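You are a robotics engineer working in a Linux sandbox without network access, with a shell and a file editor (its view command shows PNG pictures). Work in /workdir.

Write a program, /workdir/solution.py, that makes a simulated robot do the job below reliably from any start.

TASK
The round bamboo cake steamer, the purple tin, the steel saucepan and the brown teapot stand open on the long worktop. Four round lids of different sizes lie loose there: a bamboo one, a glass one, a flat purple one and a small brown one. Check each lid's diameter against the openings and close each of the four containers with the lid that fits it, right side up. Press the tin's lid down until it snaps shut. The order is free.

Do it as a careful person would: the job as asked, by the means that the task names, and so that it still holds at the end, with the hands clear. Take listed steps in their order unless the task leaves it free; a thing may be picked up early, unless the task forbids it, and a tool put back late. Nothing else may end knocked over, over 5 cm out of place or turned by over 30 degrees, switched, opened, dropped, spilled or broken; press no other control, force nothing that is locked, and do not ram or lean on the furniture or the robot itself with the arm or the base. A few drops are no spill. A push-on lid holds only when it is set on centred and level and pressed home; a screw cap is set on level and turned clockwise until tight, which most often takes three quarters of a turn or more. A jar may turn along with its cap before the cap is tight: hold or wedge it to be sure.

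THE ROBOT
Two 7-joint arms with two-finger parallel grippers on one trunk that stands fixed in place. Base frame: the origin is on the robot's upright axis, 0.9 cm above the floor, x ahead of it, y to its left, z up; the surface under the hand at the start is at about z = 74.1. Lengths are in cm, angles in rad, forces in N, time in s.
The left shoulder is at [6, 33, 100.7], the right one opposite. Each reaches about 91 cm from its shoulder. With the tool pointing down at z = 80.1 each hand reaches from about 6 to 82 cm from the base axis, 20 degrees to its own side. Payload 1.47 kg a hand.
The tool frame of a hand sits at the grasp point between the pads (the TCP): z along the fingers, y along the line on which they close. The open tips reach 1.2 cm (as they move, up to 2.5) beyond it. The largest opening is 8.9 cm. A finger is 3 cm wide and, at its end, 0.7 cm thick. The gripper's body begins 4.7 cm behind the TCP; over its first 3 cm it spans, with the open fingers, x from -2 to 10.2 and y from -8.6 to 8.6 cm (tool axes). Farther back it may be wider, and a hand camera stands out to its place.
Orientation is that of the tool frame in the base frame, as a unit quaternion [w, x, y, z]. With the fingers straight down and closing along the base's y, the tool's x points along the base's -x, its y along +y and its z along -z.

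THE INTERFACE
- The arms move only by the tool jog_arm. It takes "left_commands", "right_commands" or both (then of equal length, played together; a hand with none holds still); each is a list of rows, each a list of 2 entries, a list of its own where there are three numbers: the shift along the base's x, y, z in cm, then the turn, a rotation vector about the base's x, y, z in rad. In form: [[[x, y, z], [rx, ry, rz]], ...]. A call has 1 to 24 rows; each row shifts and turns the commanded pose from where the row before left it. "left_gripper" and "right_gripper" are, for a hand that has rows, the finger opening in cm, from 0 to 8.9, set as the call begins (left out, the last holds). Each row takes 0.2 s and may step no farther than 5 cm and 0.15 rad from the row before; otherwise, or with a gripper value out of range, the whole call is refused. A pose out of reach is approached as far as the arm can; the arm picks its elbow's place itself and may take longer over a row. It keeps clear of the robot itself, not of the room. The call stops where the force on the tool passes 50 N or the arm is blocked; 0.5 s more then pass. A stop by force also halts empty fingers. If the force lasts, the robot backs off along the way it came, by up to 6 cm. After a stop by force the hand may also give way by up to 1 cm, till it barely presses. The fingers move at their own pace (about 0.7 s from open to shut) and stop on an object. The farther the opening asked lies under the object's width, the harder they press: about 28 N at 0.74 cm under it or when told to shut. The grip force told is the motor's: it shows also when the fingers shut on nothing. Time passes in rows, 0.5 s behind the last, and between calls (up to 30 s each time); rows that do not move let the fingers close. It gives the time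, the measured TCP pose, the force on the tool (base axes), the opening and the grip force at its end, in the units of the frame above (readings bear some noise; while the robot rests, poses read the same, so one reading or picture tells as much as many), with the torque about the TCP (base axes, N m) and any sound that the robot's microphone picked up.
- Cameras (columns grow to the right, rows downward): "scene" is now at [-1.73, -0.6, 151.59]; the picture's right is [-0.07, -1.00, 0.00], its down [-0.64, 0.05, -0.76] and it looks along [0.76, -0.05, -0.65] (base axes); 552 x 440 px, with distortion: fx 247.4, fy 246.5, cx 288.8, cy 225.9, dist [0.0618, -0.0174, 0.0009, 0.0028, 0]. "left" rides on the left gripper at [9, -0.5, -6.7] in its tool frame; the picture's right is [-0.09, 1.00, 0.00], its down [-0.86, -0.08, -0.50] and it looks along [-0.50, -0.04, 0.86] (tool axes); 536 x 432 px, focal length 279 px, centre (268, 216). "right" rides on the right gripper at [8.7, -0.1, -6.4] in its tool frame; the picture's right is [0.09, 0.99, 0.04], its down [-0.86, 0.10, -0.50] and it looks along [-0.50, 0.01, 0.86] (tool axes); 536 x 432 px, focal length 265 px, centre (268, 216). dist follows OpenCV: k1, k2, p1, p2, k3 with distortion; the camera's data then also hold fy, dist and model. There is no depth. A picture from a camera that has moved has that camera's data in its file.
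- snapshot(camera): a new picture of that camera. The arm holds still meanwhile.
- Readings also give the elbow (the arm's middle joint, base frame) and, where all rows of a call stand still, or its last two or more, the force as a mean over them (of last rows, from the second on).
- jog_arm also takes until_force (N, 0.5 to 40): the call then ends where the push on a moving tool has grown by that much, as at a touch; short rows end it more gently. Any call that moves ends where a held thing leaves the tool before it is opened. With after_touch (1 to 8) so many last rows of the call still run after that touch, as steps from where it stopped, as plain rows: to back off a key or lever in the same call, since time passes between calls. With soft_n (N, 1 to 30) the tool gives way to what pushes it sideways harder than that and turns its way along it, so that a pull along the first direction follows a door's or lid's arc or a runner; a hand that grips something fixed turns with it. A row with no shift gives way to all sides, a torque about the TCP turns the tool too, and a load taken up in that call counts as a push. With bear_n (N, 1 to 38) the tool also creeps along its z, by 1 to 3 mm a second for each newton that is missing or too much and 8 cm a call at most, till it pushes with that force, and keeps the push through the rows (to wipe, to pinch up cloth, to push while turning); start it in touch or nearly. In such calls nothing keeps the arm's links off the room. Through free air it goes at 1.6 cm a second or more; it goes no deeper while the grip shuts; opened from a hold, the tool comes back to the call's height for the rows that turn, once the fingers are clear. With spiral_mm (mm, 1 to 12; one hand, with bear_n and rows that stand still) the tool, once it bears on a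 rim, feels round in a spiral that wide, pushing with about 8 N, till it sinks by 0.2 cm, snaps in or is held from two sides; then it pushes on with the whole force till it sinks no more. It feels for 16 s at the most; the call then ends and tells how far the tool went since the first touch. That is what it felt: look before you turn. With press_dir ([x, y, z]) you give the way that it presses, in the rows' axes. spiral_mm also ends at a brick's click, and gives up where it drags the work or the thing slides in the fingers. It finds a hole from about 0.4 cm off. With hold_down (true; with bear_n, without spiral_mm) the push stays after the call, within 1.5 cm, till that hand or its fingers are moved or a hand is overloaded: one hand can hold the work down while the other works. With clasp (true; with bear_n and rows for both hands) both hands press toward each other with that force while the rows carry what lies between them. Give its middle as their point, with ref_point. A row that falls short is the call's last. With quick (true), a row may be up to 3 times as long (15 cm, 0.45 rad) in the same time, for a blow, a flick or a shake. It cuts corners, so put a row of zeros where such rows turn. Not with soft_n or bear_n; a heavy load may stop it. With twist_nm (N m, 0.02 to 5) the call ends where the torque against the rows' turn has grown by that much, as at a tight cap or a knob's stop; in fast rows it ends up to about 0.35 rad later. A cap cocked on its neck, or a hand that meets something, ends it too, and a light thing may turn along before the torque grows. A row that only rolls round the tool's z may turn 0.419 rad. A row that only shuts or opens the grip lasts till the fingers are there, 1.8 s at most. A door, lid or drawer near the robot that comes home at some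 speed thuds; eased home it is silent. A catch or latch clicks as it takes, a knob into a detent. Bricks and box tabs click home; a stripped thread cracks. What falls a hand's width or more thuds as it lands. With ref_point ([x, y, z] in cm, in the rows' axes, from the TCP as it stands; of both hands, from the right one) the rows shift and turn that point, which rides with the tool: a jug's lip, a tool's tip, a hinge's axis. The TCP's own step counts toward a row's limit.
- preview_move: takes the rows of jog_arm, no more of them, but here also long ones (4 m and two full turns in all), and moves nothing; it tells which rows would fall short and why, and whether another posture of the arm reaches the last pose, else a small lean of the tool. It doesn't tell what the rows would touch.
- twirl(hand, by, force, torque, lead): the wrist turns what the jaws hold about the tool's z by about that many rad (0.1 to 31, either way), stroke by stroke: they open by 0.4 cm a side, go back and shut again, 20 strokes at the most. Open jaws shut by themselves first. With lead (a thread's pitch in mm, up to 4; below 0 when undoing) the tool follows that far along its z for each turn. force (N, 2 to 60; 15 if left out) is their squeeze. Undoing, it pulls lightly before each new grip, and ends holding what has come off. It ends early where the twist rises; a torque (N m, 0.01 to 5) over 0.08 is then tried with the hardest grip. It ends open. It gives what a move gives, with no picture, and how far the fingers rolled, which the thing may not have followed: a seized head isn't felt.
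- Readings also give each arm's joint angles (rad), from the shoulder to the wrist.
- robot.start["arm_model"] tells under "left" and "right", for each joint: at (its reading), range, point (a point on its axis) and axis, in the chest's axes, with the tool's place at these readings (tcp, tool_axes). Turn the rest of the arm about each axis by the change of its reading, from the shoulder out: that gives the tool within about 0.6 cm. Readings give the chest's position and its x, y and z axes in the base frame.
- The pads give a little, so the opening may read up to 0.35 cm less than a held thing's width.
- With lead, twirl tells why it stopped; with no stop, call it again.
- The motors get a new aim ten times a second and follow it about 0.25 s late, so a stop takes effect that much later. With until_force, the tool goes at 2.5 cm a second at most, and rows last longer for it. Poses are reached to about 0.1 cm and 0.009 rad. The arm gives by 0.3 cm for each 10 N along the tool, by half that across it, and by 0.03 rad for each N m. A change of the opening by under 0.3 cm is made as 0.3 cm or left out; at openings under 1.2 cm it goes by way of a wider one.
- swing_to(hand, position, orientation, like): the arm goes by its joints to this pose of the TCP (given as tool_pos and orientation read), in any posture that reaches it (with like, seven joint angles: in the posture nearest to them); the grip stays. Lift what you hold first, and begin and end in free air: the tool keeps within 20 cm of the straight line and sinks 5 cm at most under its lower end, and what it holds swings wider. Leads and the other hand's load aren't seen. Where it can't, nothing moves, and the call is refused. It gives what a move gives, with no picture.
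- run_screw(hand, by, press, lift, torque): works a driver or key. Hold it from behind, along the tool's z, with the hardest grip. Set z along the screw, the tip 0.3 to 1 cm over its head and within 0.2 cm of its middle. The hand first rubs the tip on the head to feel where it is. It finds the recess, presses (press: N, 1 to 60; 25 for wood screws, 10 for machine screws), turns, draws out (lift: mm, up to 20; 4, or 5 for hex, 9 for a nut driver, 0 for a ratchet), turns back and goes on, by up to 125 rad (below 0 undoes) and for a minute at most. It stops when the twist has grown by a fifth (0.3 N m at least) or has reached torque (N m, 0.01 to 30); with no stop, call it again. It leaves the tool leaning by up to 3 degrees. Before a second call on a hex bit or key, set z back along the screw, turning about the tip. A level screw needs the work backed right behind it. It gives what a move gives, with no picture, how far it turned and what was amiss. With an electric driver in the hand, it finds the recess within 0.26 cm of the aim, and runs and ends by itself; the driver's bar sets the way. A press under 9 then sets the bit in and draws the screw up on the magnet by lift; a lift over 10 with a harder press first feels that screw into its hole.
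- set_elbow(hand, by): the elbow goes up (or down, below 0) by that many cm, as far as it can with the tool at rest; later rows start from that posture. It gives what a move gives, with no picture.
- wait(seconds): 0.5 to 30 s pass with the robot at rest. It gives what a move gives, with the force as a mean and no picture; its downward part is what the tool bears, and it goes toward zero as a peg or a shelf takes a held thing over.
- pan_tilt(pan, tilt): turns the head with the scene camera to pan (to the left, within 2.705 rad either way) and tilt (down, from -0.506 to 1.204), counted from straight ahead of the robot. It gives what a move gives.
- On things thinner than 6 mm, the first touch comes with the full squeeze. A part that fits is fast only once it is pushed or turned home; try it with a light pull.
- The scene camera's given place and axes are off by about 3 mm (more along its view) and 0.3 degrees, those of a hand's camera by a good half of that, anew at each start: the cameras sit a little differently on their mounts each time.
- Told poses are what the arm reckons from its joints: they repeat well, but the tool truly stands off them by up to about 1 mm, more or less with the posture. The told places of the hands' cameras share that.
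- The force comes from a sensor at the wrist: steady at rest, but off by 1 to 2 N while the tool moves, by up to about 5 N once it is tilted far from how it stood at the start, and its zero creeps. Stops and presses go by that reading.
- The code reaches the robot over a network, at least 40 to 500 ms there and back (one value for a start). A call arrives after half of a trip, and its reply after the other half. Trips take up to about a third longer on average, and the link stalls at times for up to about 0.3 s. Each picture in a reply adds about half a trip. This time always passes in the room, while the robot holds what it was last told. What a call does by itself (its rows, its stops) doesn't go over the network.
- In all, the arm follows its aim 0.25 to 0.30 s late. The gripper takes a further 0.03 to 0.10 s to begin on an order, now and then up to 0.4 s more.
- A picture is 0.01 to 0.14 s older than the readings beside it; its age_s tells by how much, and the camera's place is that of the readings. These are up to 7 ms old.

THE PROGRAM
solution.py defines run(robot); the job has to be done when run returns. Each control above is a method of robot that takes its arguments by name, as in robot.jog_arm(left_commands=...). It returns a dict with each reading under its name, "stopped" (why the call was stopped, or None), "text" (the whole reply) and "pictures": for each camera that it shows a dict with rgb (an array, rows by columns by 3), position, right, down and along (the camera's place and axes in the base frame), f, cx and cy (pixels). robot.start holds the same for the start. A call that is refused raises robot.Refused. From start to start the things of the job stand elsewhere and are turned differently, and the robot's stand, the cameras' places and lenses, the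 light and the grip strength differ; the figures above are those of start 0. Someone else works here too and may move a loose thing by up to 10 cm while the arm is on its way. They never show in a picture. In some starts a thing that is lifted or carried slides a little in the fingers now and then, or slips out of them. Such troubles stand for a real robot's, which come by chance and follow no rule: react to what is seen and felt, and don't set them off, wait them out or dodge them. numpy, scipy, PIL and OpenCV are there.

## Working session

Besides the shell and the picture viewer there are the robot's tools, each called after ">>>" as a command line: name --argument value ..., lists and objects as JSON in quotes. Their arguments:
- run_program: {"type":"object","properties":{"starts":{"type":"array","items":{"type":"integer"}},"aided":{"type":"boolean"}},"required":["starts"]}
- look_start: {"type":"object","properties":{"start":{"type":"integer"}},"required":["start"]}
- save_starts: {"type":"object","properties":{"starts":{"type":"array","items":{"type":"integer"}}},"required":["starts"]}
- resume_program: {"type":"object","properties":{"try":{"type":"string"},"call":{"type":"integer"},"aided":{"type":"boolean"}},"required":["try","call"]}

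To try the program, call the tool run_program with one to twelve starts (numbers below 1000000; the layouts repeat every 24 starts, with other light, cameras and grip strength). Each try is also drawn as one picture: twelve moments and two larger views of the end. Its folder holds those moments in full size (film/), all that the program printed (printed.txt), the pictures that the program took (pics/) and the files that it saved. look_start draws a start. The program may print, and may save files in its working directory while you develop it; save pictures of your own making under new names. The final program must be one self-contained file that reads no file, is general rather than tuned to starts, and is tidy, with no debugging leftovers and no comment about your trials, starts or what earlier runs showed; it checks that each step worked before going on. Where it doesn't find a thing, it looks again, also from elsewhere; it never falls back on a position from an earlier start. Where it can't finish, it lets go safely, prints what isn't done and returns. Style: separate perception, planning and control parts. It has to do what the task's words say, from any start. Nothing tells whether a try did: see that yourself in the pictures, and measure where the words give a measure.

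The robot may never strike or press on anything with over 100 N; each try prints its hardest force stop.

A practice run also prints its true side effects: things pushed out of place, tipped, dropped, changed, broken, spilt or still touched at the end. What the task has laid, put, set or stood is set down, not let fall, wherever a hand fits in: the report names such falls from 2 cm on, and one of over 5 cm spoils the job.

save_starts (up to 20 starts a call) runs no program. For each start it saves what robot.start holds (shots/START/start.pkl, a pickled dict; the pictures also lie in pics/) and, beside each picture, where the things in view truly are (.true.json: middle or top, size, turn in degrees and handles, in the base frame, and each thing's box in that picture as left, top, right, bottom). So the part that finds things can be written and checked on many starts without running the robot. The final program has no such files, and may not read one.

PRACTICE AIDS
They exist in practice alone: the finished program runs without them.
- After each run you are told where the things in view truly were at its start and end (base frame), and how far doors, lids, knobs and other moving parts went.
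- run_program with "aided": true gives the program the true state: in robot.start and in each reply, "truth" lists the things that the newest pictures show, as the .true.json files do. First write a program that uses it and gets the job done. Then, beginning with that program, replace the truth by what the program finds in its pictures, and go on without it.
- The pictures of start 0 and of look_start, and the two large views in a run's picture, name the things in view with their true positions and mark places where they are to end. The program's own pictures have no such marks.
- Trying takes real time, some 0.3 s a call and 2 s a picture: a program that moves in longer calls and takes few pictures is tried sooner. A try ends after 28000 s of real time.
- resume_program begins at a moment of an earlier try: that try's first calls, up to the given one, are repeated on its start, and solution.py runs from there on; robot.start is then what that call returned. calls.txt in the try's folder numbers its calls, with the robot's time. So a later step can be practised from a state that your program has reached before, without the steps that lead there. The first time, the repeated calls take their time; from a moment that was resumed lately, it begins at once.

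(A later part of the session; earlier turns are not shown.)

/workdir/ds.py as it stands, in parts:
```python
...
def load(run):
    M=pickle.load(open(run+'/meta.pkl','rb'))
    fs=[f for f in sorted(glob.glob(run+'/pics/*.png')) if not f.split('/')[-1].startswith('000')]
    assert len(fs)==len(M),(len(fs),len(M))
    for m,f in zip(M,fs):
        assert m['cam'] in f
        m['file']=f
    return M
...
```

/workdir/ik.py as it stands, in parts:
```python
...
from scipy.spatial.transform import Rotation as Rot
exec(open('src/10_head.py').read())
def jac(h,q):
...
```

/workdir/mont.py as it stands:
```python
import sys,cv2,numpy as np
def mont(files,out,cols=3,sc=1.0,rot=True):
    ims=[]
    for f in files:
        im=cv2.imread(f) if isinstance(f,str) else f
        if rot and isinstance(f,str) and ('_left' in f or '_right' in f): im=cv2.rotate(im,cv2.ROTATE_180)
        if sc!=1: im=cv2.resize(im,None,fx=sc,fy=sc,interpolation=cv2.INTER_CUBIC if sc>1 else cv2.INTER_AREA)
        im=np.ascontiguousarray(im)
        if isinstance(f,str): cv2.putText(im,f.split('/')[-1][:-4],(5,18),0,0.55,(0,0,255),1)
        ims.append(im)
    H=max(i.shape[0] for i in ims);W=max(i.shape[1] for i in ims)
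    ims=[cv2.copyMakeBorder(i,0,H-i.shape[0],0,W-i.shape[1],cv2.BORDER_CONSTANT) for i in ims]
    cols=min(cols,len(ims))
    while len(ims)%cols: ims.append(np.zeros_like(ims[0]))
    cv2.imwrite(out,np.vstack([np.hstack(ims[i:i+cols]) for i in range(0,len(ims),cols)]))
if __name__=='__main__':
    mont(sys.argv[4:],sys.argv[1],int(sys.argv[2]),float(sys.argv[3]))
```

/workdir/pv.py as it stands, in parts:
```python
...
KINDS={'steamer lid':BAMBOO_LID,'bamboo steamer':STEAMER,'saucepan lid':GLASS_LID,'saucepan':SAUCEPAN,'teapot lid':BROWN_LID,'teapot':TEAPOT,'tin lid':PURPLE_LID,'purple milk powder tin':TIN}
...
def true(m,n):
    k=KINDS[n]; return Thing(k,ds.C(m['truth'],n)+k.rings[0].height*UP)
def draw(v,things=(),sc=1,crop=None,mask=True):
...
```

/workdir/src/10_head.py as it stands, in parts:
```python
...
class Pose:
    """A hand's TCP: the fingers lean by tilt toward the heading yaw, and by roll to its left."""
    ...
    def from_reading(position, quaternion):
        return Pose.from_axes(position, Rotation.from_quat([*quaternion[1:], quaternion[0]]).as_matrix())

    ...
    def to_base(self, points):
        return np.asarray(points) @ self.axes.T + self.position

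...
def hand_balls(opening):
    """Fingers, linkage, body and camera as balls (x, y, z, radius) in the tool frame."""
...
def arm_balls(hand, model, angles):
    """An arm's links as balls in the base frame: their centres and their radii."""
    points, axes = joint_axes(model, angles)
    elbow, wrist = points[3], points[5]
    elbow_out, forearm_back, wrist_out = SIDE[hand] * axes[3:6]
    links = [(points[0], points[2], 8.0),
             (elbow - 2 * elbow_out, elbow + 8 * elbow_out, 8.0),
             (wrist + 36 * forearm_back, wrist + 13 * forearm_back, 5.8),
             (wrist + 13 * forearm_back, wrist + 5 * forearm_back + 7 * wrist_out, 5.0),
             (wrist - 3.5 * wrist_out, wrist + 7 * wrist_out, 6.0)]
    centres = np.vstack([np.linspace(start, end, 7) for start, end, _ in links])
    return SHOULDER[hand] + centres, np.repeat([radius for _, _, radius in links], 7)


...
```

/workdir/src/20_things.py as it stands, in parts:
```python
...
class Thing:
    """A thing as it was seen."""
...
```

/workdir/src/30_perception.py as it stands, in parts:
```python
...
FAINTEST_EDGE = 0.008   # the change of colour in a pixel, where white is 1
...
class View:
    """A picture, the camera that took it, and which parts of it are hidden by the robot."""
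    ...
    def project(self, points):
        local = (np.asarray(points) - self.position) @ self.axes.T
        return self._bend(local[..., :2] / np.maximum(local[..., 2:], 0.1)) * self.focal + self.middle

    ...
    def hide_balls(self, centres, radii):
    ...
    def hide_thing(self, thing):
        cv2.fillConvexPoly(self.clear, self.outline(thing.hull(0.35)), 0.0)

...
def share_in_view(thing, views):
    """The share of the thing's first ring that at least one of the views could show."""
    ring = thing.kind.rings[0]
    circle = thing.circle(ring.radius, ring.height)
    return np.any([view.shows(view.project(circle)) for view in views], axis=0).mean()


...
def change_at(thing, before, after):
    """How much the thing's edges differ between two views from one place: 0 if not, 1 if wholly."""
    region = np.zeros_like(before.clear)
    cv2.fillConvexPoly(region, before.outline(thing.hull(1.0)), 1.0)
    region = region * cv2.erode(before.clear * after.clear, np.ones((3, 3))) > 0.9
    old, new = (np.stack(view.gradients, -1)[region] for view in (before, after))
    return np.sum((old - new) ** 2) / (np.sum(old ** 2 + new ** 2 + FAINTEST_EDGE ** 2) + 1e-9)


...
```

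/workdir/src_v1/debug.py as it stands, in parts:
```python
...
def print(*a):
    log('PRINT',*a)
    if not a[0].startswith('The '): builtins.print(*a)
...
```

```bash
cd /workdir && cat src/60_job.py; cat src/debug.py; cat pv.py; cat lg.sh
```

```text
# ------------------------------------------------------------------ the job

ATTEMPTS = 5
LOOKS = 7
MOST_CHANGE = 0.3


class Job:
    """Closes the containers one by one, checking each step and trying again where one fails."""

    def __init__(self, robot):
        self.arms = Arms(robot)
        self.worktop = Worktop()
        self.hold = None
        self.resting_places = {}
        self.closed = set()

    @property
    def carry_z(self):
        return self.worktop.middle[2] + CARRY_HEIGHT

    def travel(self, goals, opening=WIDE_OPEN):
        """Take these hands to their poses, and any other hand out of the way."""
        for hand in HANDS:
            if hand not in goals and np.linalg.norm(self.arms.pose(hand).position - PARKED[hand].position) > 2.0:
                self.arms.travel({hand: PARKED[hand]}, self.carry_z + 3.0)
                self.arms.unwind(hand)
        self.arms.travel(goals, self.carry_z + 3.0, opening)

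    def survey(self):
        """Look for all things, from one place after another till none is missing. Tell which are."""
        earlier, missing = [], LIDS + CONTAINERS
        for lookout in LOOKOUTS:
            self.travel(lookout)
            for hand in HANDS:
                self.arms.unwind(hand)
            views = [self.arms.view(camera) for camera in (*HANDS, "scene")]
            if earlier or self.worktop.things:
                missing = self.worktop.search(earlier + views)
            if not missing:
                break
            earlier = views[:2]
        return missing

    def approach(self, lid_kind, container_kind):
        """Come down to just above the lid in stages, starting over whenever something has moved."""
        opening = lid_kind.handle.opening if lid_kind.handle else 0.0
        for _ in range(LOOKS):
            planned = lid = self.worktop[lid_kind]
            grasp = choose_grasp(lid, self.worktop[container_kind], cylinders(self.worktop.others(lid_kind)))
            lean = 0.05 * bool(self.worktop.beneath(lid_kind))
            views = []
            for above, tolerance in ((max(self.carry_z - lid.foot[2] - 2.0, 7.0), 1.5), (7.0, 0.6), (2.5, 0.35)):
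                if views:
                    self.arms.descend(grasp.poses(lid, above))
                else:
                    self.travel(grasp.poses(lid, above), opening)
                others_moved = self.worktop.notice_moves(self.arms.view("scene"), but=lid_kind)
                fresh = [self.arms.view(hand) for hand in grasp.hands]
                seen = find(lid, fresh, NEARBY, lean=lean, cover=0.3)
                if not seen and not views:
                    raise StepFailed("the lid is not where it was seen")
                if not seen:
                    break
                stayed = level_distance(seen.centre, lid.centre) < tolerance
                lid = with_turn(seen, fresh) if above > 5.0 else seen
                self.worktop.follow(lid)
                if others_moved or not stayed or abs(np.sin(lid.turn - planned.turn)) > 0.07:
                    break
                views += fresh
            else:
                return grasp, find(lid, views, size=0.005, lean=lean) or lid
        raise StepFailed("the lid does not lie still")

    def see_held_lid(self, firm=False):
        """Look where the lid is in the hands, and return those views with the lid blanked out."""
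        views = [self.arms.view(hand) for hand in self.hold.hands]
        lid = find(self.hold.lid, views, height=0.2, cover=0.25)
        if not firm:
            lid = lid or find(self.hold.lid, views, 3.0, height=0.5, lean=0.05, cover=0.25)
        if not lid and not firm:
            raise StepFailed("the lid is not in the hand")
        if lid:
            self.hold.note(lid)
        for view in views:
            view.hide_thing(self.hold.lid)
        return views

    def pick_up(self, lid_kind, container_kind):
        grasp, lid = self.approach(lid_kind, container_kind)
        on_worktop = not self.worktop.beneath(lid_kind)
        if lid_kind.handle:
            self.hold = Pinch(self.arms, grasp, lid)
            self.hold.take(lid)
        else:
            self.hold = Clasp(self.arms, grasp, lid)
            self.hold.take(lid, on_worktop)
        self.see_held_lid()
        self.worktop.notice_moves(self.scene_view(), but=lid_kind)
        aside = way_out(self.hold.lid, cylinders(self.worktop.others(lid_kind))) if on_worktop else np.zeros(3)
        if on_worktop:
            self.resting_places[lid_kind] = self.hold.lid.foot + aside
        self.hold.carry(0.8 * UP, 0.6)
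        if aside.any():
            self.hold.carry(aside + min(0.3 * np.linalg.norm(aside), 1.0) * UP, 1.0)
        self.hold.carry(3.0 * UP, 0.6)
        self.see_held_lid()
        self.raise_lid()

    def raise_lid(self):
        self.hold.carry((self.carry_z - self.hold.lid.foot[2]) * UP, 2.5)

    def scene_view(self):
        view = self.arms.view("scene")
        view.hide_thing(self.hold.lid)
        return view

    def sight(self, container):
        """Measure the container's rim past the held lid, with the cameras that also measure the lid."""
        views = []
        for offset in sighting_offsets(self.hold.grasp, self.hold.lid):
            self.hold.carry_to(level(container.centre) + offset + self.carry_z * UP)
            fresh = self.see_held_lid()
            seen = find(container, fresh, NEARBY, cover=0.3)
            if not seen or level_distance(seen.centre, container.centre) > 2.0:
                return seen
            views += fresh
        return find(seen, views, size=0.005)

    def place(self, container_kind):
        """Set the held lid on its container, and keep holding it till it sits at the right depth."""
        hold = self.hold
        for _ in range(LOOKS):
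            self.raise_lid()
            expected = self.worktop[container_kind]
            if hold.grasp.turned_to(expected).slack(hold.lid.shifted(level(expected.centre - hold.lid.centre))) < -0.8:
                raise StepFailed("the container is out of reach with this grasp")
            hold.bring_over(expected)
            before = self.scene_view()
            container = self.sight(expected) or self.look_past_lid(expected)
            self.worktop.note(container)
            if level_distance(container.centre, expected.centre) < 2.0 and self.lower_onto(container, before):
                return
        raise StepFailed("the lid does not go into its seat")

    def look_past_lid(self, container):
        """Take the lid out of the way, and look for a container that has gone from where it was."""
        self.hold.carry(np.array([40.0 - self.hold.lid.centre[0], 0.0, 0.0]), 3.0)
        views = self.see_held_lid() + [self.scene_view()]
        seen = find(container, views, NEARBY + 3.0)
        if not seen or level_distance(seen.centre, container.centre) < 2.0:
            raise StepFailed("the container's rim cannot be made out")
        return seen

    def lower_onto(self, container, before):
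        """Lower the lid unless the container has moved since the view. Tell whether it reached its seat."""
        hold = self.hold
        seat = hold.lid.seated_on(container).foot
        hold.carry_to(level(seat) + self.carry_z * UP)
        if change_at(container, before, self.scene_view()) > MOST_CHANGE:
            return False
        self.see_held_lid(firm=True)
        if hold.carry_to(seat + 3.5 * UP, 1.0, until_force=BUMP):
            return False
        self.see_held_lid(firm=True)
        if change_at(container, before, self.scene_view()) > MOST_CHANGE:
            return False
        hold.carry_to(seat + 1.5 * UP, 0.7)
        hold.carry_to(seat + 1.3 * UP, 0.2)
        touched = hold.carry_to(seat - 0.9 * UP, 0.2, until_force=SET_DOWN)
        return (touched and abs(hold.lid.foot[2] - seat[2]) < 0.4
                and change_at(container, before, self.scene_view()) < MOST_CHANGE)

    def let_go(self):
        hold, self.hold = self.hold, None
        self.worktop.note(hold.lid)
        hold.let_go()

    def is_seated(self, lid_kind, container_kind):
        """Look closely whether the lid lies level in its seat."""
        container = self.worktop.beneath(lid_kind)
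        if not container or container.kind != container_kind:
            return False
        lid = self.worktop[lid_kind]
        hand, views = nearer_hand(lid), []
        for pose in inspection_poses(hand, lid):
            self.travel({hand: pose.at_height(max(pose.position[2], self.carry_z + 2.8))})
            views.append(self.arms.view(hand))
        seen = find(lid, views, NEARBY, lean=0.05)
        if not seen:
            raise StepFailed("the lid does not show on its container")
        self.worktop.follow(seen)
        return np.hypot(*seen.lean) < 0.01 + 0.18 / seen.radius and seen.foot[2] < lid.seated_on(container).foot[2] + 0.6

    def press_shut(self, lid_kind):
        lid = self.worktop[lid_kind]
        hand = nearer_hand(lid)
        pose = reaching(hand, lid.centre + 5.0 * UP, 10 * DEG)
        self.travel({hand: pose}, opening=0.0)
        seen = find(lid, [self.arms.view(hand)])
        if not seen or level_distance(seen.centre, lid.centre) > 0.8:
            raise StepFailed("the lid is not where it was seen")
        self.arms.descend({hand: pose.placing(lowest_tip(0.0), seen.centre + 1.5 * UP)})
        if not self.arms.press_till_snap(hand):
            raise StepFailed("the lid did not snap")

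    def recover(self):
        """Set a lid that is still in the hands down where it lay, let go and lift the hands clear."""
        if self.hold:
            with suppress(StepFailed):
                lid = self.hold.lid
                if lid.foot[2] > self.worktop.middle[2] + 5.0:
                    self.raise_lid()
                    rest = lid.standing_at(self.resting_places[lid.kind])
                    rest = rest.shifted(way_out(rest, cylinders(self.worktop.others(lid.kind))))
                    self.hold.carry_to(level(rest.foot) + self.carry_z * UP)
                self.hold.carry((self.worktop.middle[2] - 0.5 - self.hold.lid.foot[2]) * UP, 0.5, until_force=TOUCH)
            with suppress(StepFailed):
                self.let_go()
        with suppress(StepFailed):
            self.arms.rise(HANDS, self.carry_z + 3.0)

    def close(self, lid_kind, container_kind):
        for attempt in range(ATTEMPTS):
            try:
                if attempt and {lid_kind, container_kind} & set(self.survey()):
                    raise StepFailed("the lid or its container is not to be seen")
                if not self.is_seated(lid_kind, container_kind):
                    self.pick_up(lid_kind, container_kind)
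                    self.place(container_kind)
                    self.let_go()
                    if not self.is_seated(lid_kind, container_kind):
                        raise StepFailed("the lid does not lie level in its seat")
                if lid_kind.snaps:
                    self.press_shut(lid_kind)
                self.closed.add(container_kind)
                return
            except StepFailed as failure:
                print(f"Closing the {container_kind.name}, attempt {attempt + 1}: {failure}.")
                self.recover()

    def do(self):
        self.arms.face_worktop()
        self.survey()
        lids, containers = ([self.worktop[kind] for kind in kinds if kind in self.worktop.things]
                            for kinds in (LIDS, CONTAINERS))
        pairs = match_lids(lids, containers)
        for lid, container in pairs:
            print(f"The {lid.kind.name} ({2 * lid.radius:.1f} cm) fits the {container.kind.name} "
                  f"({2 * container.radius:.1f} cm).")
        for lid, container in pairs:
            self.close(lid.kind, container.kind)
            self.survey()


def run(robot):
    job = Job(robot)
    try:
        job.do()
    except StepFailed as failure:
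        print(f"Stopped: {failure}.")
        job.recover()
    still_open = [kind.name for kind in CONTAINERS if kind not in job.closed]
    print(f"Not done: closing the {', the '.join(still_open)}." if still_open else "All four containers are closed.")


# ---- development wrapper (not part of the final program)
import pickle, traceback, inspect, time, builtins
np.set_printoptions(precision=2,suppress=True,linewidth=200)
_LOG=open('log.txt','w'); _T={}; _META=[]; _S={'t':0,'arms':None}
def log(*a): builtins.print('%6.1f'%_S['t'],*a,file=_LOG,flush=True)
def print(*a):
    log('PRINT',*a)
    if not a[0].startswith('The '): builtins.print(*a)
_NAME={BAMBOO_LID:'steamer lid',STEAMER:'bamboo steamer',GLASS_LID:'saucepan lid',SAUCEPAN:'saucepan',BROWN_LID:'teapot lid',TEAPOT:'teapot',PURPLE_LID:'tin lid',TIN:'purple milk powder tin'}
def _C(k):
    n=_NAME[k]
    if n not in _T: return np.zeros(3)
    t=_T[n]; c=np.array(t['centre'],float); c[2]=(t['foot_top_z'][0]+t['foot_top_z'][1]+t['centre'][2])/3-t['size'][2]/2 if t['tilt']==0 else t['centre'][2]-t['size'][2]/2
    if n=='saucepan':
        d=level(np.array(t['handles'][0])-c); c=c-8.38*d/np.linalg.norm(d)
    if n=='teapot': c=c+0.4*heading(t['yaw']*DEG)
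    return c
def _who(d=2):
    return '<'.join([f.function for f in inspect.stack(0)[d:d+7] if f.function in Job.__dict__ or f.function in('notice_moves','take')][:2])
class _R:
    def __init__(s,r): s.r=r; s.start=r.start; s.Refused=r.Refused
    def __getattr__(s,n):
        def f(**k):
            try: r=getattr(s.r,n)(**k)
            except s.Refused as e: log('!! REFUSED',n,e); raise
            if n=='snapshot':
                held=_S['job'].hold and _NAME[_S['job'].hold.lid.kind]
                for t in r.get('truth',[]):
                    o=_T.get(t['name'])
                    if o and t['name']!=held and np.linalg.norm(np.array(o['centre'])-t['centre'])>0.25: log('MOVED',t['name'],o['centre'],t['centre'],'tilt',t['tilt'],'yaw',o['yaw'],t['yaw'],_who())
                    _T[t['name']]=t
                _META.append(dict(cam=k['camera'],tag=_who(),truth=dict(_T),held=held and (held,_S['job'].hold.lid.centre.tolist()),state={a:v for a,v in _S['job'].arms.state.items() if a not in('pictures','truth')}))
                return {a:v for a,v in r.items() if a!='truth'}
            _S['t']=r['time_s']
            if r.get('heard') or (r['stopped'] and 'as was asked' not in r['stopped']) or 'leant' in r['text'] or 'out of reach' in r['text']: log('!!',n,r.get('heard'),r['stopped'],[l for l in r['text'].split('\n') if 'leant' in l or 'reach' in l],_who())
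            for h in HANDS:
                if h+'_commands' in k or k.get('hand')==h:
                    p=Pose.from_reading(r[h+'_tool_pos'],r[h+'_orientation'])
                    log('    .',n[:5],h[0],p.position,'ytr',np.round(np.array([p.yaw,p.tilt,p.roll])/DEG,1),'F',np.array(r[h+'_force']),'w',r[h+'_grip_width'],'q',np.array(r[h+'_joint angles']).round(1),'e',np.array(r[h+'_elbow']).round(),'TOUCH' if r['stopped'] else '',_who())
            return r
        return f
_find=find
def find(guess,views,*a,**k):
    t0=time.process_time(); f=_find(guess,views,*a,**k); w=_who()
    if not(w.startswith('notice') and f and level_distance(f.centre,guess.centre)<2):
        log('  find',guess.kind.name,''.join(v.camera[0] for v in views),'#%d'%(len(_META)-1),w,*(['NONE',guess.foot,_C(guess.kind)] if not f else ['d',f.centre-guess.centre,'err',f.foot-_C(f.kind),'s %.3f sup %.2f cov %.2f lean %.1f'%(f.scale,f.support,f.cover,np.hypot(*f.lean)/DEG)]),'%.1fs'%(time.process_time()-t0))
    return f
_change=change_at
def change_at(t,a,b):
    c=_change(t,a,b); log('  change',t.kind.name,'#%d'%(len(_META)-1),'%.2f'%c,'off %.1f'%level_distance(t.centre,_C(t.kind)),'h %.1f'%(_S['job'].hold.lid.foot[2]-t.centre[2])); return c
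_choose=choose_grasp
def choose_grasp(l,c,o):
    g=_choose(l,c,o); log('GRASP',l.kind.name,l.foot,g.hands,round(g.yaw/DEG),round(g.tilt/DEG),'room %.1f'%min(clearance(p,l.kind.handle.opening if l.kind.handle else 0,o) for p in g.poses(l).values()),'out',way_out(l,o)); return g
_lower=Job.lower_onto
def lower_onto(s,c,b):
    r=_lower(s,c,b); l=s.hold.lid; log('SEAT',l.kind.name,r,'believed',l.foot-l.seated_on(c).foot,'true',_C(l.kind)-_C(c.kind),_T.get(_NAME[l.kind],{}).get('tilt')); return r
Job.lower_onto=lower_onto
_seated=Job.is_seated
def is_seated(s,l,c):
    b=s.worktop.beneath(l); r=_seated(s,l,c)
    if b: log('CHECK',l.name,r,'lean %.1f'%(np.hypot(*s.worktop[l].lean)/DEG),'dz %.2f'%(s.worktop[l].foot[2]-s.worktop[l].seated_on(b).foot[2]),'true',_C(l)-_C(c),_T.get(_NAME[l],{}).get('tilt'))
    return r
Job.is_seated=is_seated
_init=Job.__init__
def __init__(s,r): _init(s,r); _S['job']=s
Job.__init__=__init__
_run=run
def run(robot):
    _S['rng']=np.random.default_rng(int(robot.start['pictures']['left']['f']*10))
    try: _run(_R(robot))
    except Exception: log(traceback.format_exc()); raise
    finally: pickle.dump(_META,open('meta.pkl','wb')); _LOG.close()
import glob,ds,os
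from mont import mont
exec(''.join(open(f).read() for f in sorted(glob.glob('/workdir/src/[1-4]*.py'))))
np.set_printoptions(precision=2,suppress=True,linewidth=200)
KINDS={'steamer lid':BAMBOO_LID,'bamboo steamer':STEAMER,'saucepan lid':GLASS_LID,'saucepan':SAUCEPAN,'teapot lid':BROWN_LID,'teapot':TEAPOT,'tin lid':PURPLE_LID,'purple milk powder tin':TIN}
NAME={v:k for k,v in KINDS.items()}
RUNS=[r for r in sorted(glob.glob('runs/009_*')+glob.glob('runs/011_*'))]
def view(m):
    v=View(m['cam'],ds.pic(m)); s=m['state']
    for h in HANDS:
        p=Pose.from_reading(s[h+'_tool_pos'],s[h+'_orientation']); b=hand_balls(s[h+'_grip_width'])
        v.hide_balls(*arm_balls(h,p,s[h+'_grip_width'],np.array(s[h+'_elbow'])))
    v.file=m['file']
    return v
def true(m,n):
    k=KINDS[n]; return Thing(k,ds.C(m['truth'],n)+k.rings[0].height*UP)
def draw(v,things=(),sc=1,crop=None,mask=True):
    im=cv2.imread(v.file)
    if mask: im[v.clear<0.9]=im[v.clear<0.9]*0.7+np.array([0,0,70])
    im=cv2.resize(im,None,fx=sc,fy=sc,interpolation=cv2.INTER_CUBIC)
    for t in things:
        for r in t.kind.rings:
            for p in v.project(t.circle(r.radius,r.height)[::2]):
                if abs(p).max()<2000: cv2.circle(im,tuple(np.round(((p+.5)*sc-.5)*16).astype(int)),12,(0,255,0),-1,cv2.LINE_AA,4)
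    if crop:
        c=(v.project(things[0].centre)*sc); im=cv2.getRectSubPix(im,(crop,crop),(float(round(c[0])),float(round(c[1]))))
    return im
#!/bin/sh
for r in "$@"; do echo "=== $r"; grep -E 'MOVED|!!|SEAT|CHECK|PRINT [^T]|Trace|Error' runs/$r/log.txt | grep -v 'snap None' | cut -c1-${W:-170}; done
```

```bash
cd /workdir && cat ds.py; cat t14.py | head -60; ls -t *.py | head -5; grep -h -B3 "snap" runs/014_*/log.txt | grep -v "^--" | cut -c1-200 | head -50
```

```text
import pickle,glob,json,cv2,numpy as np
def load(run):
    M=pickle.load(open(run+'/meta.pkl','rb'))
    fs=[f for f in sorted(glob.glob(run+'/pics/*.png')) if not f.split('/')[-1].startswith('000')]
    assert len(fs)==len(M),(len(fs),len(M))
    for m,f in zip(M,fs):
        assert m['cam'] in f
        m['file']=f
    return M
def pic(m):
    f=m if isinstance(m,str) else m['file']
    p=json.load(open(f[:-4]+'.json'))
    p={k:(np.array(v) if isinstance(v,list) else v) for k,v in p.items()}
    p['rgb']=cv2.imread(f)[:,:,::-1].copy()
    return p
NAMES=['steamer lid','bamboo steamer','saucepan lid','saucepan','teapot lid','teapot','tin lid','purple milk powder tin']
def C(T,n):
    t=T[n]; c=np.array(t['centre'],float); c[2]=(t['foot_top_z'][0]+t['foot_top_z'][1]+t['centre'][2])/3-t['size'][2]/2 if t['tilt']==0 else t['centre'][2]-t['size'][2]/2
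    if n=='saucepan':
        d=np.array(t['handles'][0])-c; d[2]=0; c=c-8.3*d/np.linalg.norm(d)
    if n=='teapot': a=np.radians(t['yaw']); c=c+0.4*np.array([np.cos(a),np.sin(a),0])
    return c
from lay import *
import random
g=np.mgrid[-36:16:1.0,-16:16.1:1,-16:16.1:1]; G=g.reshape(3,-1).T
def unit(v): return v/np.linalg.norm(v)
def frames(h,q):
    P,A,T=fk(h,q); f=A[4]*np.sign(A[4]@(P[5]-P[3])); u=A[2]*np.sign(A[2]@(P[3]-P[0])); z=T[2]
    return {'3':(P[2],np.array([u,A[3],np.cross(u,A[3])])),'4':(P[5],np.array([f,A[3],np.cross(f,A[3])])),'5':(P[5],np.array([f,A[5],np.cross(f,A[5])])),'6':(P[5],np.array([z,A[5],np.cross(z,A[5])]))}
cnt={}; seen={}
for run in sorted(glob.glob('runs/014_*')+glob.glob('runs/011_*')):
    Ms=[m for m in ds.load(run) if m['cam']=='scene']; last={}
    for m in Ms:
        v=None
        for h in HANDS:
            q=np.array(m['state'][h+'_joint angles'])
            if any(np.abs(q-o).max()<0.25 for o in last.setdefault(h,[])): continue
            last[h].append(q); v=v or View('scene',ds.pic(m))
            dark=cv2.erode((v.colours.min(axis=2)<0.27).astype(np.float32),np.ones((2,2)))
            for k,(o,F) in frames(h,q).items():
                px=v.project(G@F+o).round().astype(int); ok=(px>=0).all(1)&(px[:,0]<552)&(px[:,1]<dark.shape[0])&(px[:,0]<dark.shape[1])
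                c=cnt.setdefault((h,k),np.zeros(len(G))); c[ok]+=dark[px[ok,1],px[ok,0]]
ims=[]
for h in HANDS:
  for k in '456':
    V=(cnt[h,k]<2).reshape(g.shape[1:])
    for sl in (V[:,:,16].T,V[:,16,:].T, V[36].T,V[26].T):
        im=cv2.resize((sl*200).astype(np.uint8),None,fx=5,fy=5,interpolation=cv2.INTER_NEAREST); im=cv2.cvtColor(im,cv2.COLOR_GRAY2BGR)
        im[82,:]=(0,0,255); im[:,182 if sl.shape[1]>40 else 82]=(0,0,255); im[7::25,7::25]=(0,255,0); cv2.putText(im,h[0]+k,(2,12),0,0.4,(0,255,255)); ims.append(im)
mont(ims,'v/ch.png',4,1,rot=False)
for h in HANDS:
    P,A,T=fk(h,[0,0,0,np.pi/2,0,0,0]); print(P,A)
t15.py
t14.py
t13.py
t12.py
lay.py
 350.7     . jog_a r [74.89 -9.3  94.12] ytr [19.2 17.2  0.2] F [-3.  -0.8 19. ] w 0.0 q [ 0.3  0.7  0.   1.2 -0.   0.9 -0. ] e [ 28. -26. 119.]  press_shut<close
 352.0     . jog_a r [74.88 -9.3  94.11] ytr [19.2 17.5  0.1] F [-2.6 -0.8 22.6] w 0.0 q [ 0.3  0.7  0.   1.2 -0.   0.9 -0. ] e [ 28. -26. 119.]  press_shut<close
 353.3     . jog_a r [74.88 -9.3  94.1 ] ytr [19.3 17.8  0.1] F [-4.1 -1.5 26.6] w 0.0 q [ 0.3  0.7  0.   1.2 -0.   0.9  0. ] e [ 28. -26. 119.]  press_shut<close
 354.6 !! jog_arm snap None [] press_shut<close
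 381.1     . jog_a r [78.36 -4.09 94.08] ytr [22.  29.3 -0.2] F [-2.8 -1.9 20.1] w 0.0 q [-2.3 -0.9  2.4  1.1  0.8  0.8 -0.4] e [ 26. -17. 115.]  press_shut<close
 382.5     . jog_a r [78.34 -4.09 94.07] ytr [22.  29.6 -0.2] F [-2.5 -2.  24.1] w 0.0 q [-2.3 -0.9  2.4  1.1  0.8  0.8 -0.4] e [ 26. -17. 115.]  press_shut<close
 383.8     . jog_a r [78.34 -4.09 94.05] ytr [22.  29.8 -0.1] F [-3.4 -2.4 27.5] w 0.0 q [-2.3 -0.9  2.4  1.1  0.8  0.8 -0.4] e [ 26. -17. 115.]  press_shut<close
 385.2 !! jog_arm snap None [] press_shut<close
 339.6     . jog_a r [80.66 -2.34 95.29] ytr [22.2 38.2 -0.3] F [-3.7 -1.1 14.2] w 0.0 q [ 0.7  0.9 -0.5  1.1  0.6  0.6 -0.3] e [ 27. -19. 116.]  press_shut<close
 340.9     . jog_a r [80.63 -2.34 95.28] ytr [22.3 38.4 -0.2] F [-2.3 -1.  16.9] w 0.0 q [ 0.7  0.9 -0.5  1.1  0.6  0.5 -0.3] e [ 27. -19. 116.]  press_shut<close
 342.2     . jog_a r [80.63 -2.35 95.27] ytr [22.3 38.8 -0.3] F [-2.9 -0.4 20.2] w 0.0 q [ 0.7  0.9 -0.5  1.2  0.6  0.5 -0.3] e [ 27. -19. 116.]  press_shut<close
 343.5 !! jog_arm snap None [] press_shut<close
 333.5     . jog_a l [79.48 10.21 95.48] ytr [-17.2  25.3   0.1] F [-2.4  1.1  8.7] w 0.0 q [ 3.  -1.  -2.3  1.  -0.8  1.   0.3] e [ 32.  33. 115.]  press_shut<close
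 334.8     . jog_a l [79.47 10.21 95.46] ytr [-17.2  25.6   0. ] F [-1.5  1.2 12.6] w 0.0 q [ 3.  -1.  -2.3  1.1 -0.8  1.   0.3] e [ 32.  33. 115.]  press_shut<close
 336.1     . jog_a l [79.46 10.21 95.45] ytr [-17.2  25.8   0.1] F [-1.8  1.7 15.6] w 0.0 q [ 3.  -1.  -2.3  1.1 -0.8  1.   0.3] e [ 32.  33. 115.]  press_shut<close
 337.4 !! jog_arm snap None [] press_shut<close
 976.8     . jog_a l [79.53 10.21 95.4 ] ytr [-17.2  25.5  -0.1] F [-2.8  1.3 11.9] w 0.0 q [ 0.7  0.9 -0.8  1.1  0.7  0.9 -0.3] e [ 28.  19. 115.]  press_shut<close
 978.1     . jog_a l [79.52 10.23 95.4 ] ytr [-17.2  25.8  -0.1] F [-1.9  0.9 14.5] w 0.0 q [ 0.7  0.9 -0.8  1.1  0.7  0.9 -0.3] e [ 28.  19. 116.]  press_shut<close
 979.3     . jog_a l [79.5  10.23 95.39] ytr [-17.2  26.1  -0. ] F [-1.5  0.9 18.1] w 0.0 q [ 0.7  0.9 -0.8  1.1  0.7  0.9 -0.3] e [ 28.  19. 116.]  press_shut<close
 980.6 !! jog_arm snap None [] press_shut<close
 513.1     . jog_a l [75.87  8.23 94.37] ytr [-19.6  19.9   0.2] F [-4.1  0.5 15.7] w 0.0 q [ 0.8  0.9 -0.8  1.1  0.7  1.  -0.3] e [ 26.  18. 116.]  press_shut<close
 514.5     . jog_a l [75.86  8.23 94.36] ytr [-19.6  20.2   0.2] F [-2.9  0.1 19.7] w 0.0 q [ 0.8  0.9 -0.8  1.1  0.7  1.  -0.3] e [ 26.  18. 116.]  press_shut<close
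 515.9     . jog_a l [75.84  8.23 94.35] ytr [-19.6  20.5   0.3] F [-2.5  0.5 23.3] w 0.0 q [ 0.8  0.9 -0.8  1.1  0.7  1.  -0.3] e [ 26.  17. 116.]  press_shut<close
 517.4 !! jog_arm snap None [] press_shut<close
 327.2     . jog_a r [77.17 -4.94 95.92] ytr [21.6 25.9  0.1] F [-1.3 -0.6 10.8] w 0.0 q [ 0.2  0.8  0.2  1.1 -0.2  0.8  0.1] e [ 29. -26. 118.]  press_shut<close
 328.6     . jog_a r [77.18 -4.98 95.89] ytr [21.6 26.1  0.1] F [-2.5 -1.  14.3] w 0.0 q [ 0.2  0.8  0.2  1.1 -0.2  0.8  0.1] e [ 29. -26. 118.]  press_shut<close
 329.9     . jog_a r [77.19 -4.98 95.88] ytr [21.6 26.2  0.1] F [-3.6 -1.4 17.2] w 0.0 q [ 0.2  0.8  0.2  1.1 -0.2  0.8  0.1] e [ 29. -26. 118.]  press_shut<close
 331.3 !! jog_arm snap None [] press_shut<close
 560.6     . jog_a r [78.99 -2.6  95.3 ] ytr [22.7 32.7 -0.2] F [-3.9 -2.6 20.5] w 0.0 q [ 0.3  0.8  0.2  1.1 -0.2  0.6  0.1] e [ 30. -26. 117.]  press_shut<close
 562.0     . jog_a r [78.97 -2.6  95.29] ytr [22.6 33.1 -0.2] F [-3.8 -2.9 23.7] w 0.0 q [ 0.3  0.8  0.2  1.2 -0.2  0.6  0.1] e [ 30. -26. 117.]  press_shut<close
 563.5     . jog_a r [78.97 -2.61 95.28] ytr [22.6 33.4 -0. ] F [-4.3 -2.6 26.6] w 0.0 q [ 0.3  0.8  0.2  1.2 -0.2  0.6  0.1] e [ 30. -26. 117.]  press_shut<close
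 564.9 !! jog_arm snap None [] press_shut<close
 443.7     . jog_a r [74.69 -1.44 95.72] ytr [24.6 26.1 -0.1] F [-2.3 -0.8 17.8] w 0.0 q [-2.3 -0.8  2.4  1.2  0.7  0.9 -0.3] e [ 24. -16. 117.]  press_shut<close
 444.9     . jog_a r [74.69 -1.43 95.72] ytr [24.7 26.4 -0.1] F [-3.8 -1.6 22. ] w 0.0 q [-2.3 -0.8  2.4  1.2  0.7  0.9 -0.3] e [ 24. -16. 117.]  press_shut<close
 446.1     . jog_a r [74.67 -1.45 95.71] ytr [24.7 26.9 -0.1] F [-3.  -0.6 25.3] w 0.0 q [-2.3 -0.8  2.4  1.2  0.7  0.9 -0.3] e [ 24. -16. 117.]  press_shut<close
 447.4 !! jog_arm snap None [] press_shut<close
 503.9     . jog_a r [73.72 -1.09 95.5 ] ytr [25.2 23.2 -0.1] F [-1.8 -1.3 15.5] w 0.0 q [ 0.1  0.8  0.6  1.2 -0.6  0.9  0.3] e [ 30. -28. 118.]  press_shut<close
 505.4     . jog_a r [73.72 -1.09 95.49] ytr [25.2 23.3 -0.1] F [-3.  -2.  18.2] w 0.0 q [ 0.1  0.8  0.6  1.2 -0.6  0.9  0.3] e [ 30. -28. 118.]  press_shut<close
 507.0     . jog_a r [73.7  -1.1  95.48] ytr [25.2 23.6 -0.2] F [-1.7 -1.2 21.7] w 0.0 q [ 0.1  0.8  0.6  1.2 -0.6  0.9  0.3] e [ 30. -28. 118.]  press_shut<close
 508.5 !! jog_arm snap None [] press_shut<close
```

```bash
cd /workdir && python - <<'E'
import re
s=open('pv.py').read()
a=s.index('def view(m):'); b=s.index('def true(')
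s=s[:a]+'''import pickle
MODEL=pickle.load(open('/workdir/shots/0/start.pkl','rb'))['arm_model']
def view(m):
    v=View(m['cam'],ds.pic(m)); s=m['state']
    for h in HANDS:
        p=Pose.from_reading(s[h+'_tool_pos'],s[h+'_orientation']); b=hand_balls(s[h+'_grip_width'])
        v.hide_balls(p.to_base(b[:,:3]),b[:,3]); v.hide_balls(*arm_balls(h,MODEL[h],s[h+'_joint angles']))
    v.file=m['file']
    return v
'''+s[b:]
open('pv.py','w').write(s)
E
cat > t16.py <<'E'
from pv import *
import sys
rows=[]
for run in sorted(glob.glob('runs/014_*')+glob.glob('runs/013_*')):
    M=ds.load(run); ref=None
    for i,m in enumerate(M):
        if m['cam']!='scene': continue
        v=view(m)
        if m['tag'].startswith('survey'): ref=(m,v); continue
        if m['held']:
            k=KINDS[m['held'][0]]; v.hide_thing(Thing(k,np.array(m['held'][1])))
        for n in KINDS:
            if n not in ref[0]['truth'] or (m['held'] and m['held'][0]==n): continue
            a,b=true(ref[0],n),true(m,n); d=np.linalg.norm(a.centre-b.centre)
            r=view(ref[0]) if m['held'] else ref[1]
            if m['held']: r.hide_thing(true(ref[0],m['held'][0]))
            rows.append((d,change_at(a,r,v),share_in_view(a,[v]),n,run[5:],i,m['tag']))
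print('moved'); 
seen=set()
for r in rows:
    if r[0]>2 and sum(1 for s in seen if s[:2]==r[3:5])<4: seen.add(r[3:6]); print('%.1f %.2f %.2f'%r[:3],*r[3:])
un=[r for r in rows if r[0]<0.1]; print(len(un),np.percentile([r[1] for r in un],[50,90,99,100]))
for r in sorted(un,key=lambda r:-r[1])[:16]: print('%.1f %.2f %.2f'%r[:3],*r[3:])
E
OMP_NUM_THREADS=1 python t16.py
```

```text
moved
9.3 0.97 0.55 saucepan lid 014_start10 32 approach<pick_up
9.3 0.98 1.00 saucepan lid 014_start10 34 approach<pick_up
9.3 0.99 0.88 saucepan lid 014_start10 36 approach<pick_up
9.3 0.97 0.78 saucepan lid 014_start10 38 approach<pick_up
4.3 0.01 1.00 tin lid 014_start10 95 approach<pick_up
4.3 0.06 0.82 tin lid 014_start10 98 approach<pick_up
4.3 0.10 0.85 tin lid 014_start10 101 approach<pick_up
7.2 0.98 0.51 saucepan lid 014_start11 32 approach<pick_up
7.2 1.06 1.00 saucepan lid 014_start11 34 approach<pick_up
7.2 1.05 1.00 saucepan lid 014_start11 36 approach<pick_up
7.2 1.04 1.00 saucepan lid 014_start11 38 approach<pick_up
5.6 0.84 0.67 steamer lid 014_start3 8 approach<pick_up
5.6 0.86 1.00 steamer lid 014_start3 10 approach<pick_up
5.6 0.86 0.94 steamer lid 014_start3 12 approach<pick_up
5.6 0.85 0.74 steamer lid 014_start3 14 approach<pick_up
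5.7 0.86 0.59 teapot lid 014_start4 54 approach<pick_up
5.7 0.79 1.00 teapot lid 014_start4 56 approach<pick_up
5.7 0.81 0.88 teapot lid 014_start4 58 approach<pick_up
5.7 0.80 0.62 teapot lid 014_start4 60 approach<pick_up
6.0 0.99 0.26 purple milk powder tin 014_start5 113 approach<pick_up
6.0 0.70 0.76 purple milk powder tin 014_start5 115 approach<pick_up
6.0 0.76 0.00 purple milk powder tin 014_start5 117 approach<pick_up
6.0 0.97 0.26 purple milk powder tin 014_start5 119 approach<pick_up
3908 [0.01 0.05 0.18 0.94]
0.0 0.94 0.00 teapot 014_start6 166 approach<pick_up
0.0 0.93 0.68 teapot 014_start3 149 approach<pick_up
0.0 0.90 0.69 teapot lid 014_start3 149 approach<pick_up
0.0 0.89 0.02 teapot lid 014_start6 166 approach<pick_up
0.0 0.79 0.00 saucepan 014_start26 47 approach<pick_up
0.0 0.53 0.03 saucepan 014_start11 36 approach<pick_up
0.0 0.37 0.00 teapot 014_start11 107 scene_view<lower_onto
0.0 0.36 0.10 saucepan 014_start3 84 approach<pick_up
0.0 0.35 0.01 saucepan 014_start5 89 approach<pick_up
0.0 0.34 0.00 saucepan 014_start2 54 approach<pick_up
0.0 0.33 0.31 saucepan 014_start26 43 approach<pick_up
0.0 0.33 0.31 saucepan 014_start26 45 approach<pick_up
0.0 0.31 0.33 saucepan 014_start11 28 approach<pick_up
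0.0 0.29 0.00 saucepan 014_start11 38 approach<pick_up
0.0 0.26 0.42 purple milk powder tin 014_start6 182 scene_view<lower_onto
0.0 0.24 1.00 saucepan 014_start6 171 scene_view<pick_up
```

```bash
cd /workdir && cat > t17.py <<'E'
from pv import *
ims=[]
for run,i,n in (('014_start3',149,'teapot'),('014_start6',166,'teapot'),('014_start26',47,'saucepan'),('014_start26',43,'saucepan')):
    m=ds.load('runs/'+run)[i]; ims.append(draw(view(m),[true(m,n)]))
mont(ims,'v/a.png',2,1,rot=False)
E
OMP_NUM_THREADS=1 python t17.py
```

```text
(no output)
```

View /workdir/v/a.png

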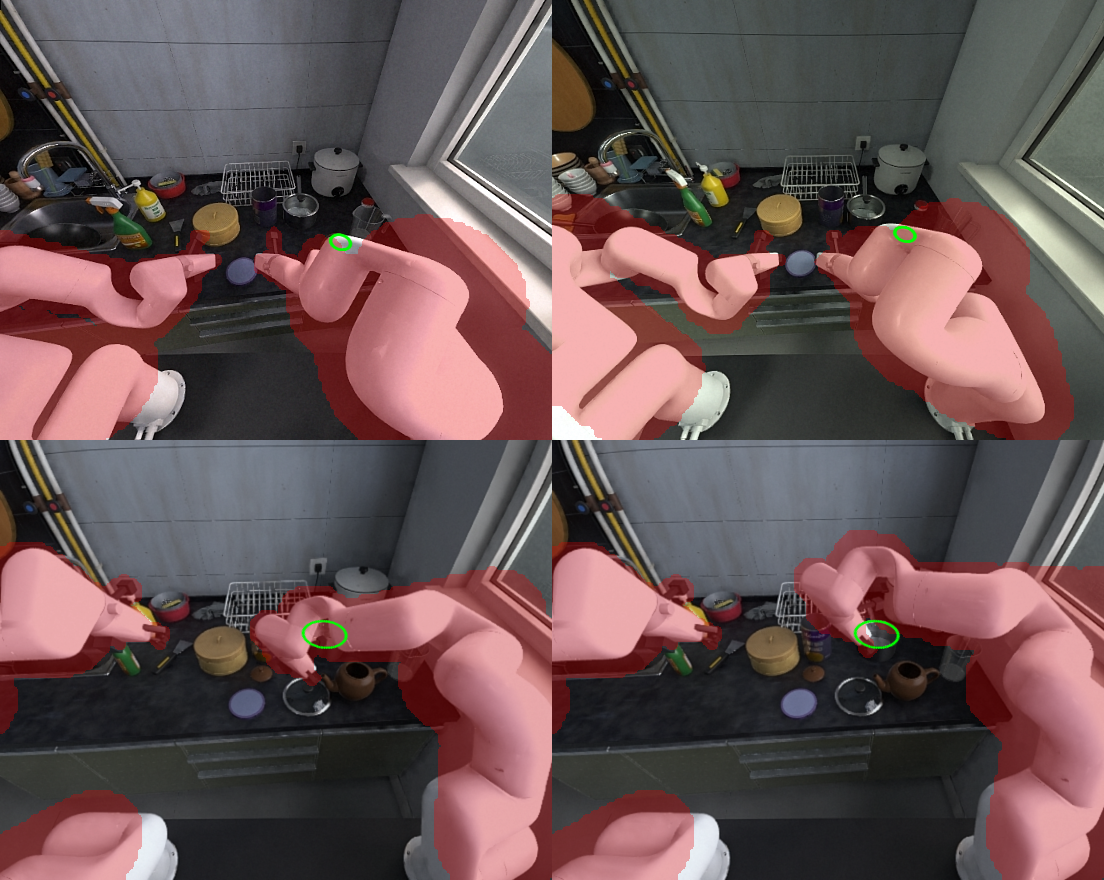

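```bash
cd /workdir && python - <<'E'
s=open('src/10_head.py').read()
s=s.replace('''             (wrist + 36 * forearm_back, wrist + 13 * forearm_back, 5.8),
             (wrist + 13 * forearm_back, wrist + 5 * forearm_back + 7 * wrist_out, 5.0),
             (wrist - 3.5 * wrist_out, wrist + 7 * wrist_out, 6.0)]''','''             (wrist + 36 * forearm_back, wrist + 13 * forearm_back, 6.0),
             (wrist + 18 * forearm_back + 2 * wrist_out, wrist + 5 * forearm_back + 7 * wrist_out, 5.5),
             (wrist - 3.5 * wrist_out, wrist + 8 * wrist_out, 6.5)]''')
open('src/10_head.py','w').write(s)
s=open('src/30_perception.py').read()
s=s.replace('''    region = region * cv2.erode(before.clear * after.clear, np.ones((3, 3))) > 0.9
    old, new = (np.stack(view.gradients, -1)[region] for view in (before, after))
    return np.sum((old - new) ** 2) / (np.sum(old ** 2 + new ** 2 + FAINTEST_EDGE ** 2) + 1e-9)
''','''    in_view = region * cv2.erode(before.clear * after.clear, np.ones((3, 3))) > 0.9
    if in_view.sum() <= 0.15 * region.sum():
        return 0.0
    old, new = (np.stack(view.gradients, -1)[in_view] for view in (before, after))
    return np.sum((old - new) ** 2) / np.sum(old ** 2 + new ** 2 + FAINTEST_EDGE ** 2)
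''')
open('src/30_perception.py','w').write(s)
E
cat >> t16.py <<'E'
for n in ds.NAMES[1::2]:
    r=[r for r in rows if r[3]==n and 'lower_onto' in r[6]]; print(n,len(r),sum(x[1]==0 for x in r))
E
OMP_NUM_THREADS=1 python t16.py | tail -26
```

```text
5.7 0.80 0.62 teapot lid 014_start4 60 approach<pick_up
6.0 0.00 0.26 purple milk powder tin 014_start5 113 approach<pick_up
6.0 0.70 0.76 purple milk powder tin 014_start5 115 approach<pick_up
6.0 0.76 0.00 purple milk powder tin 014_start5 117 approach<pick_up
6.0 0.00 0.26 purple milk powder tin 014_start5 119 approach<pick_up
3908 [0.01 0.05 0.16 0.92]
0.0 0.92 0.48 teapot 014_start3 149 approach<pick_up
0.0 0.87 0.53 teapot lid 014_start3 149 approach<pick_up
0.0 0.41 0.27 saucepan 014_start26 45 approach<pick_up
0.0 0.39 0.29 saucepan 014_start26 43 approach<pick_up
0.0 0.30 0.33 saucepan 014_start11 28 approach<pick_up
0.0 0.28 0.42 purple milk powder tin 014_start6 182 scene_view<lower_onto
0.0 0.26 0.41 steamer lid 014_start7 143 scene_view<lower_onto
0.0 0.24 0.00 saucepan 014_start11 113 scene_view<lower_onto
0.0 0.24 0.61 purple milk powder tin 014_start6 177 scene_view<lower_onto
0.0 0.23 0.45 bamboo steamer 014_start2 21 scene_view<lower_onto
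0.0 0.23 0.62 purple milk powder tin 014_start6 174 scene_view<place
0.0 0.22 1.00 saucepan 014_start6 171 scene_view<pick_up
0.0 0.22 0.48 purple milk powder tin 014_start4 100 scene_view<lower_onto
0.0 0.21 0.81 steamer lid 014_start11 90 approach<pick_up
0.0 0.21 1.00 teapot lid 014_start2 22 scene_view<lower_onto
0.0 0.21 0.77 bamboo steamer 014_start11 90 approach<pick_up
bamboo steamer 208 0
saucepan 208 1
teapot 208 8
purple milk powder tin 208 0
```

```bash
cd /workdir && cat > t17.py <<'E'
from pv import *
ims=[]
for run,i,n in (('014_start3',149,'teapot'),('014_start26',45,'saucepan')):
    m=ds.load('runs/'+run)[i]; v=view(m); im=draw(v,[true(m,n)],sc=3)
    c,r=arm_balls('right',MODEL['right'],m['state']['right_joint angles']); print(m['state']['right_joint angles'])
    for j,p in enumerate(v.project(c)): cv2.putText(im,str(j//7),tuple((p*3).astype(int)),0,0.5,(255,0,0))
    p=v.project(true(m,n).centre)*3; ims.append(cv2.getRectSubPix(im,(500,450),(float(p[0]),float(p[1]))))
mont(ims,'v/a.png',2,1,rot=False)
E
OMP_NUM_THREADS=1 python t17.py
```

```text
[-1.346, -0.621, 2.149, 2.478, -0.204, -0.496, 1.267]
[0.29, 0.38, 0.532, 1.494, -0.686, 1.52, 1.984]
```

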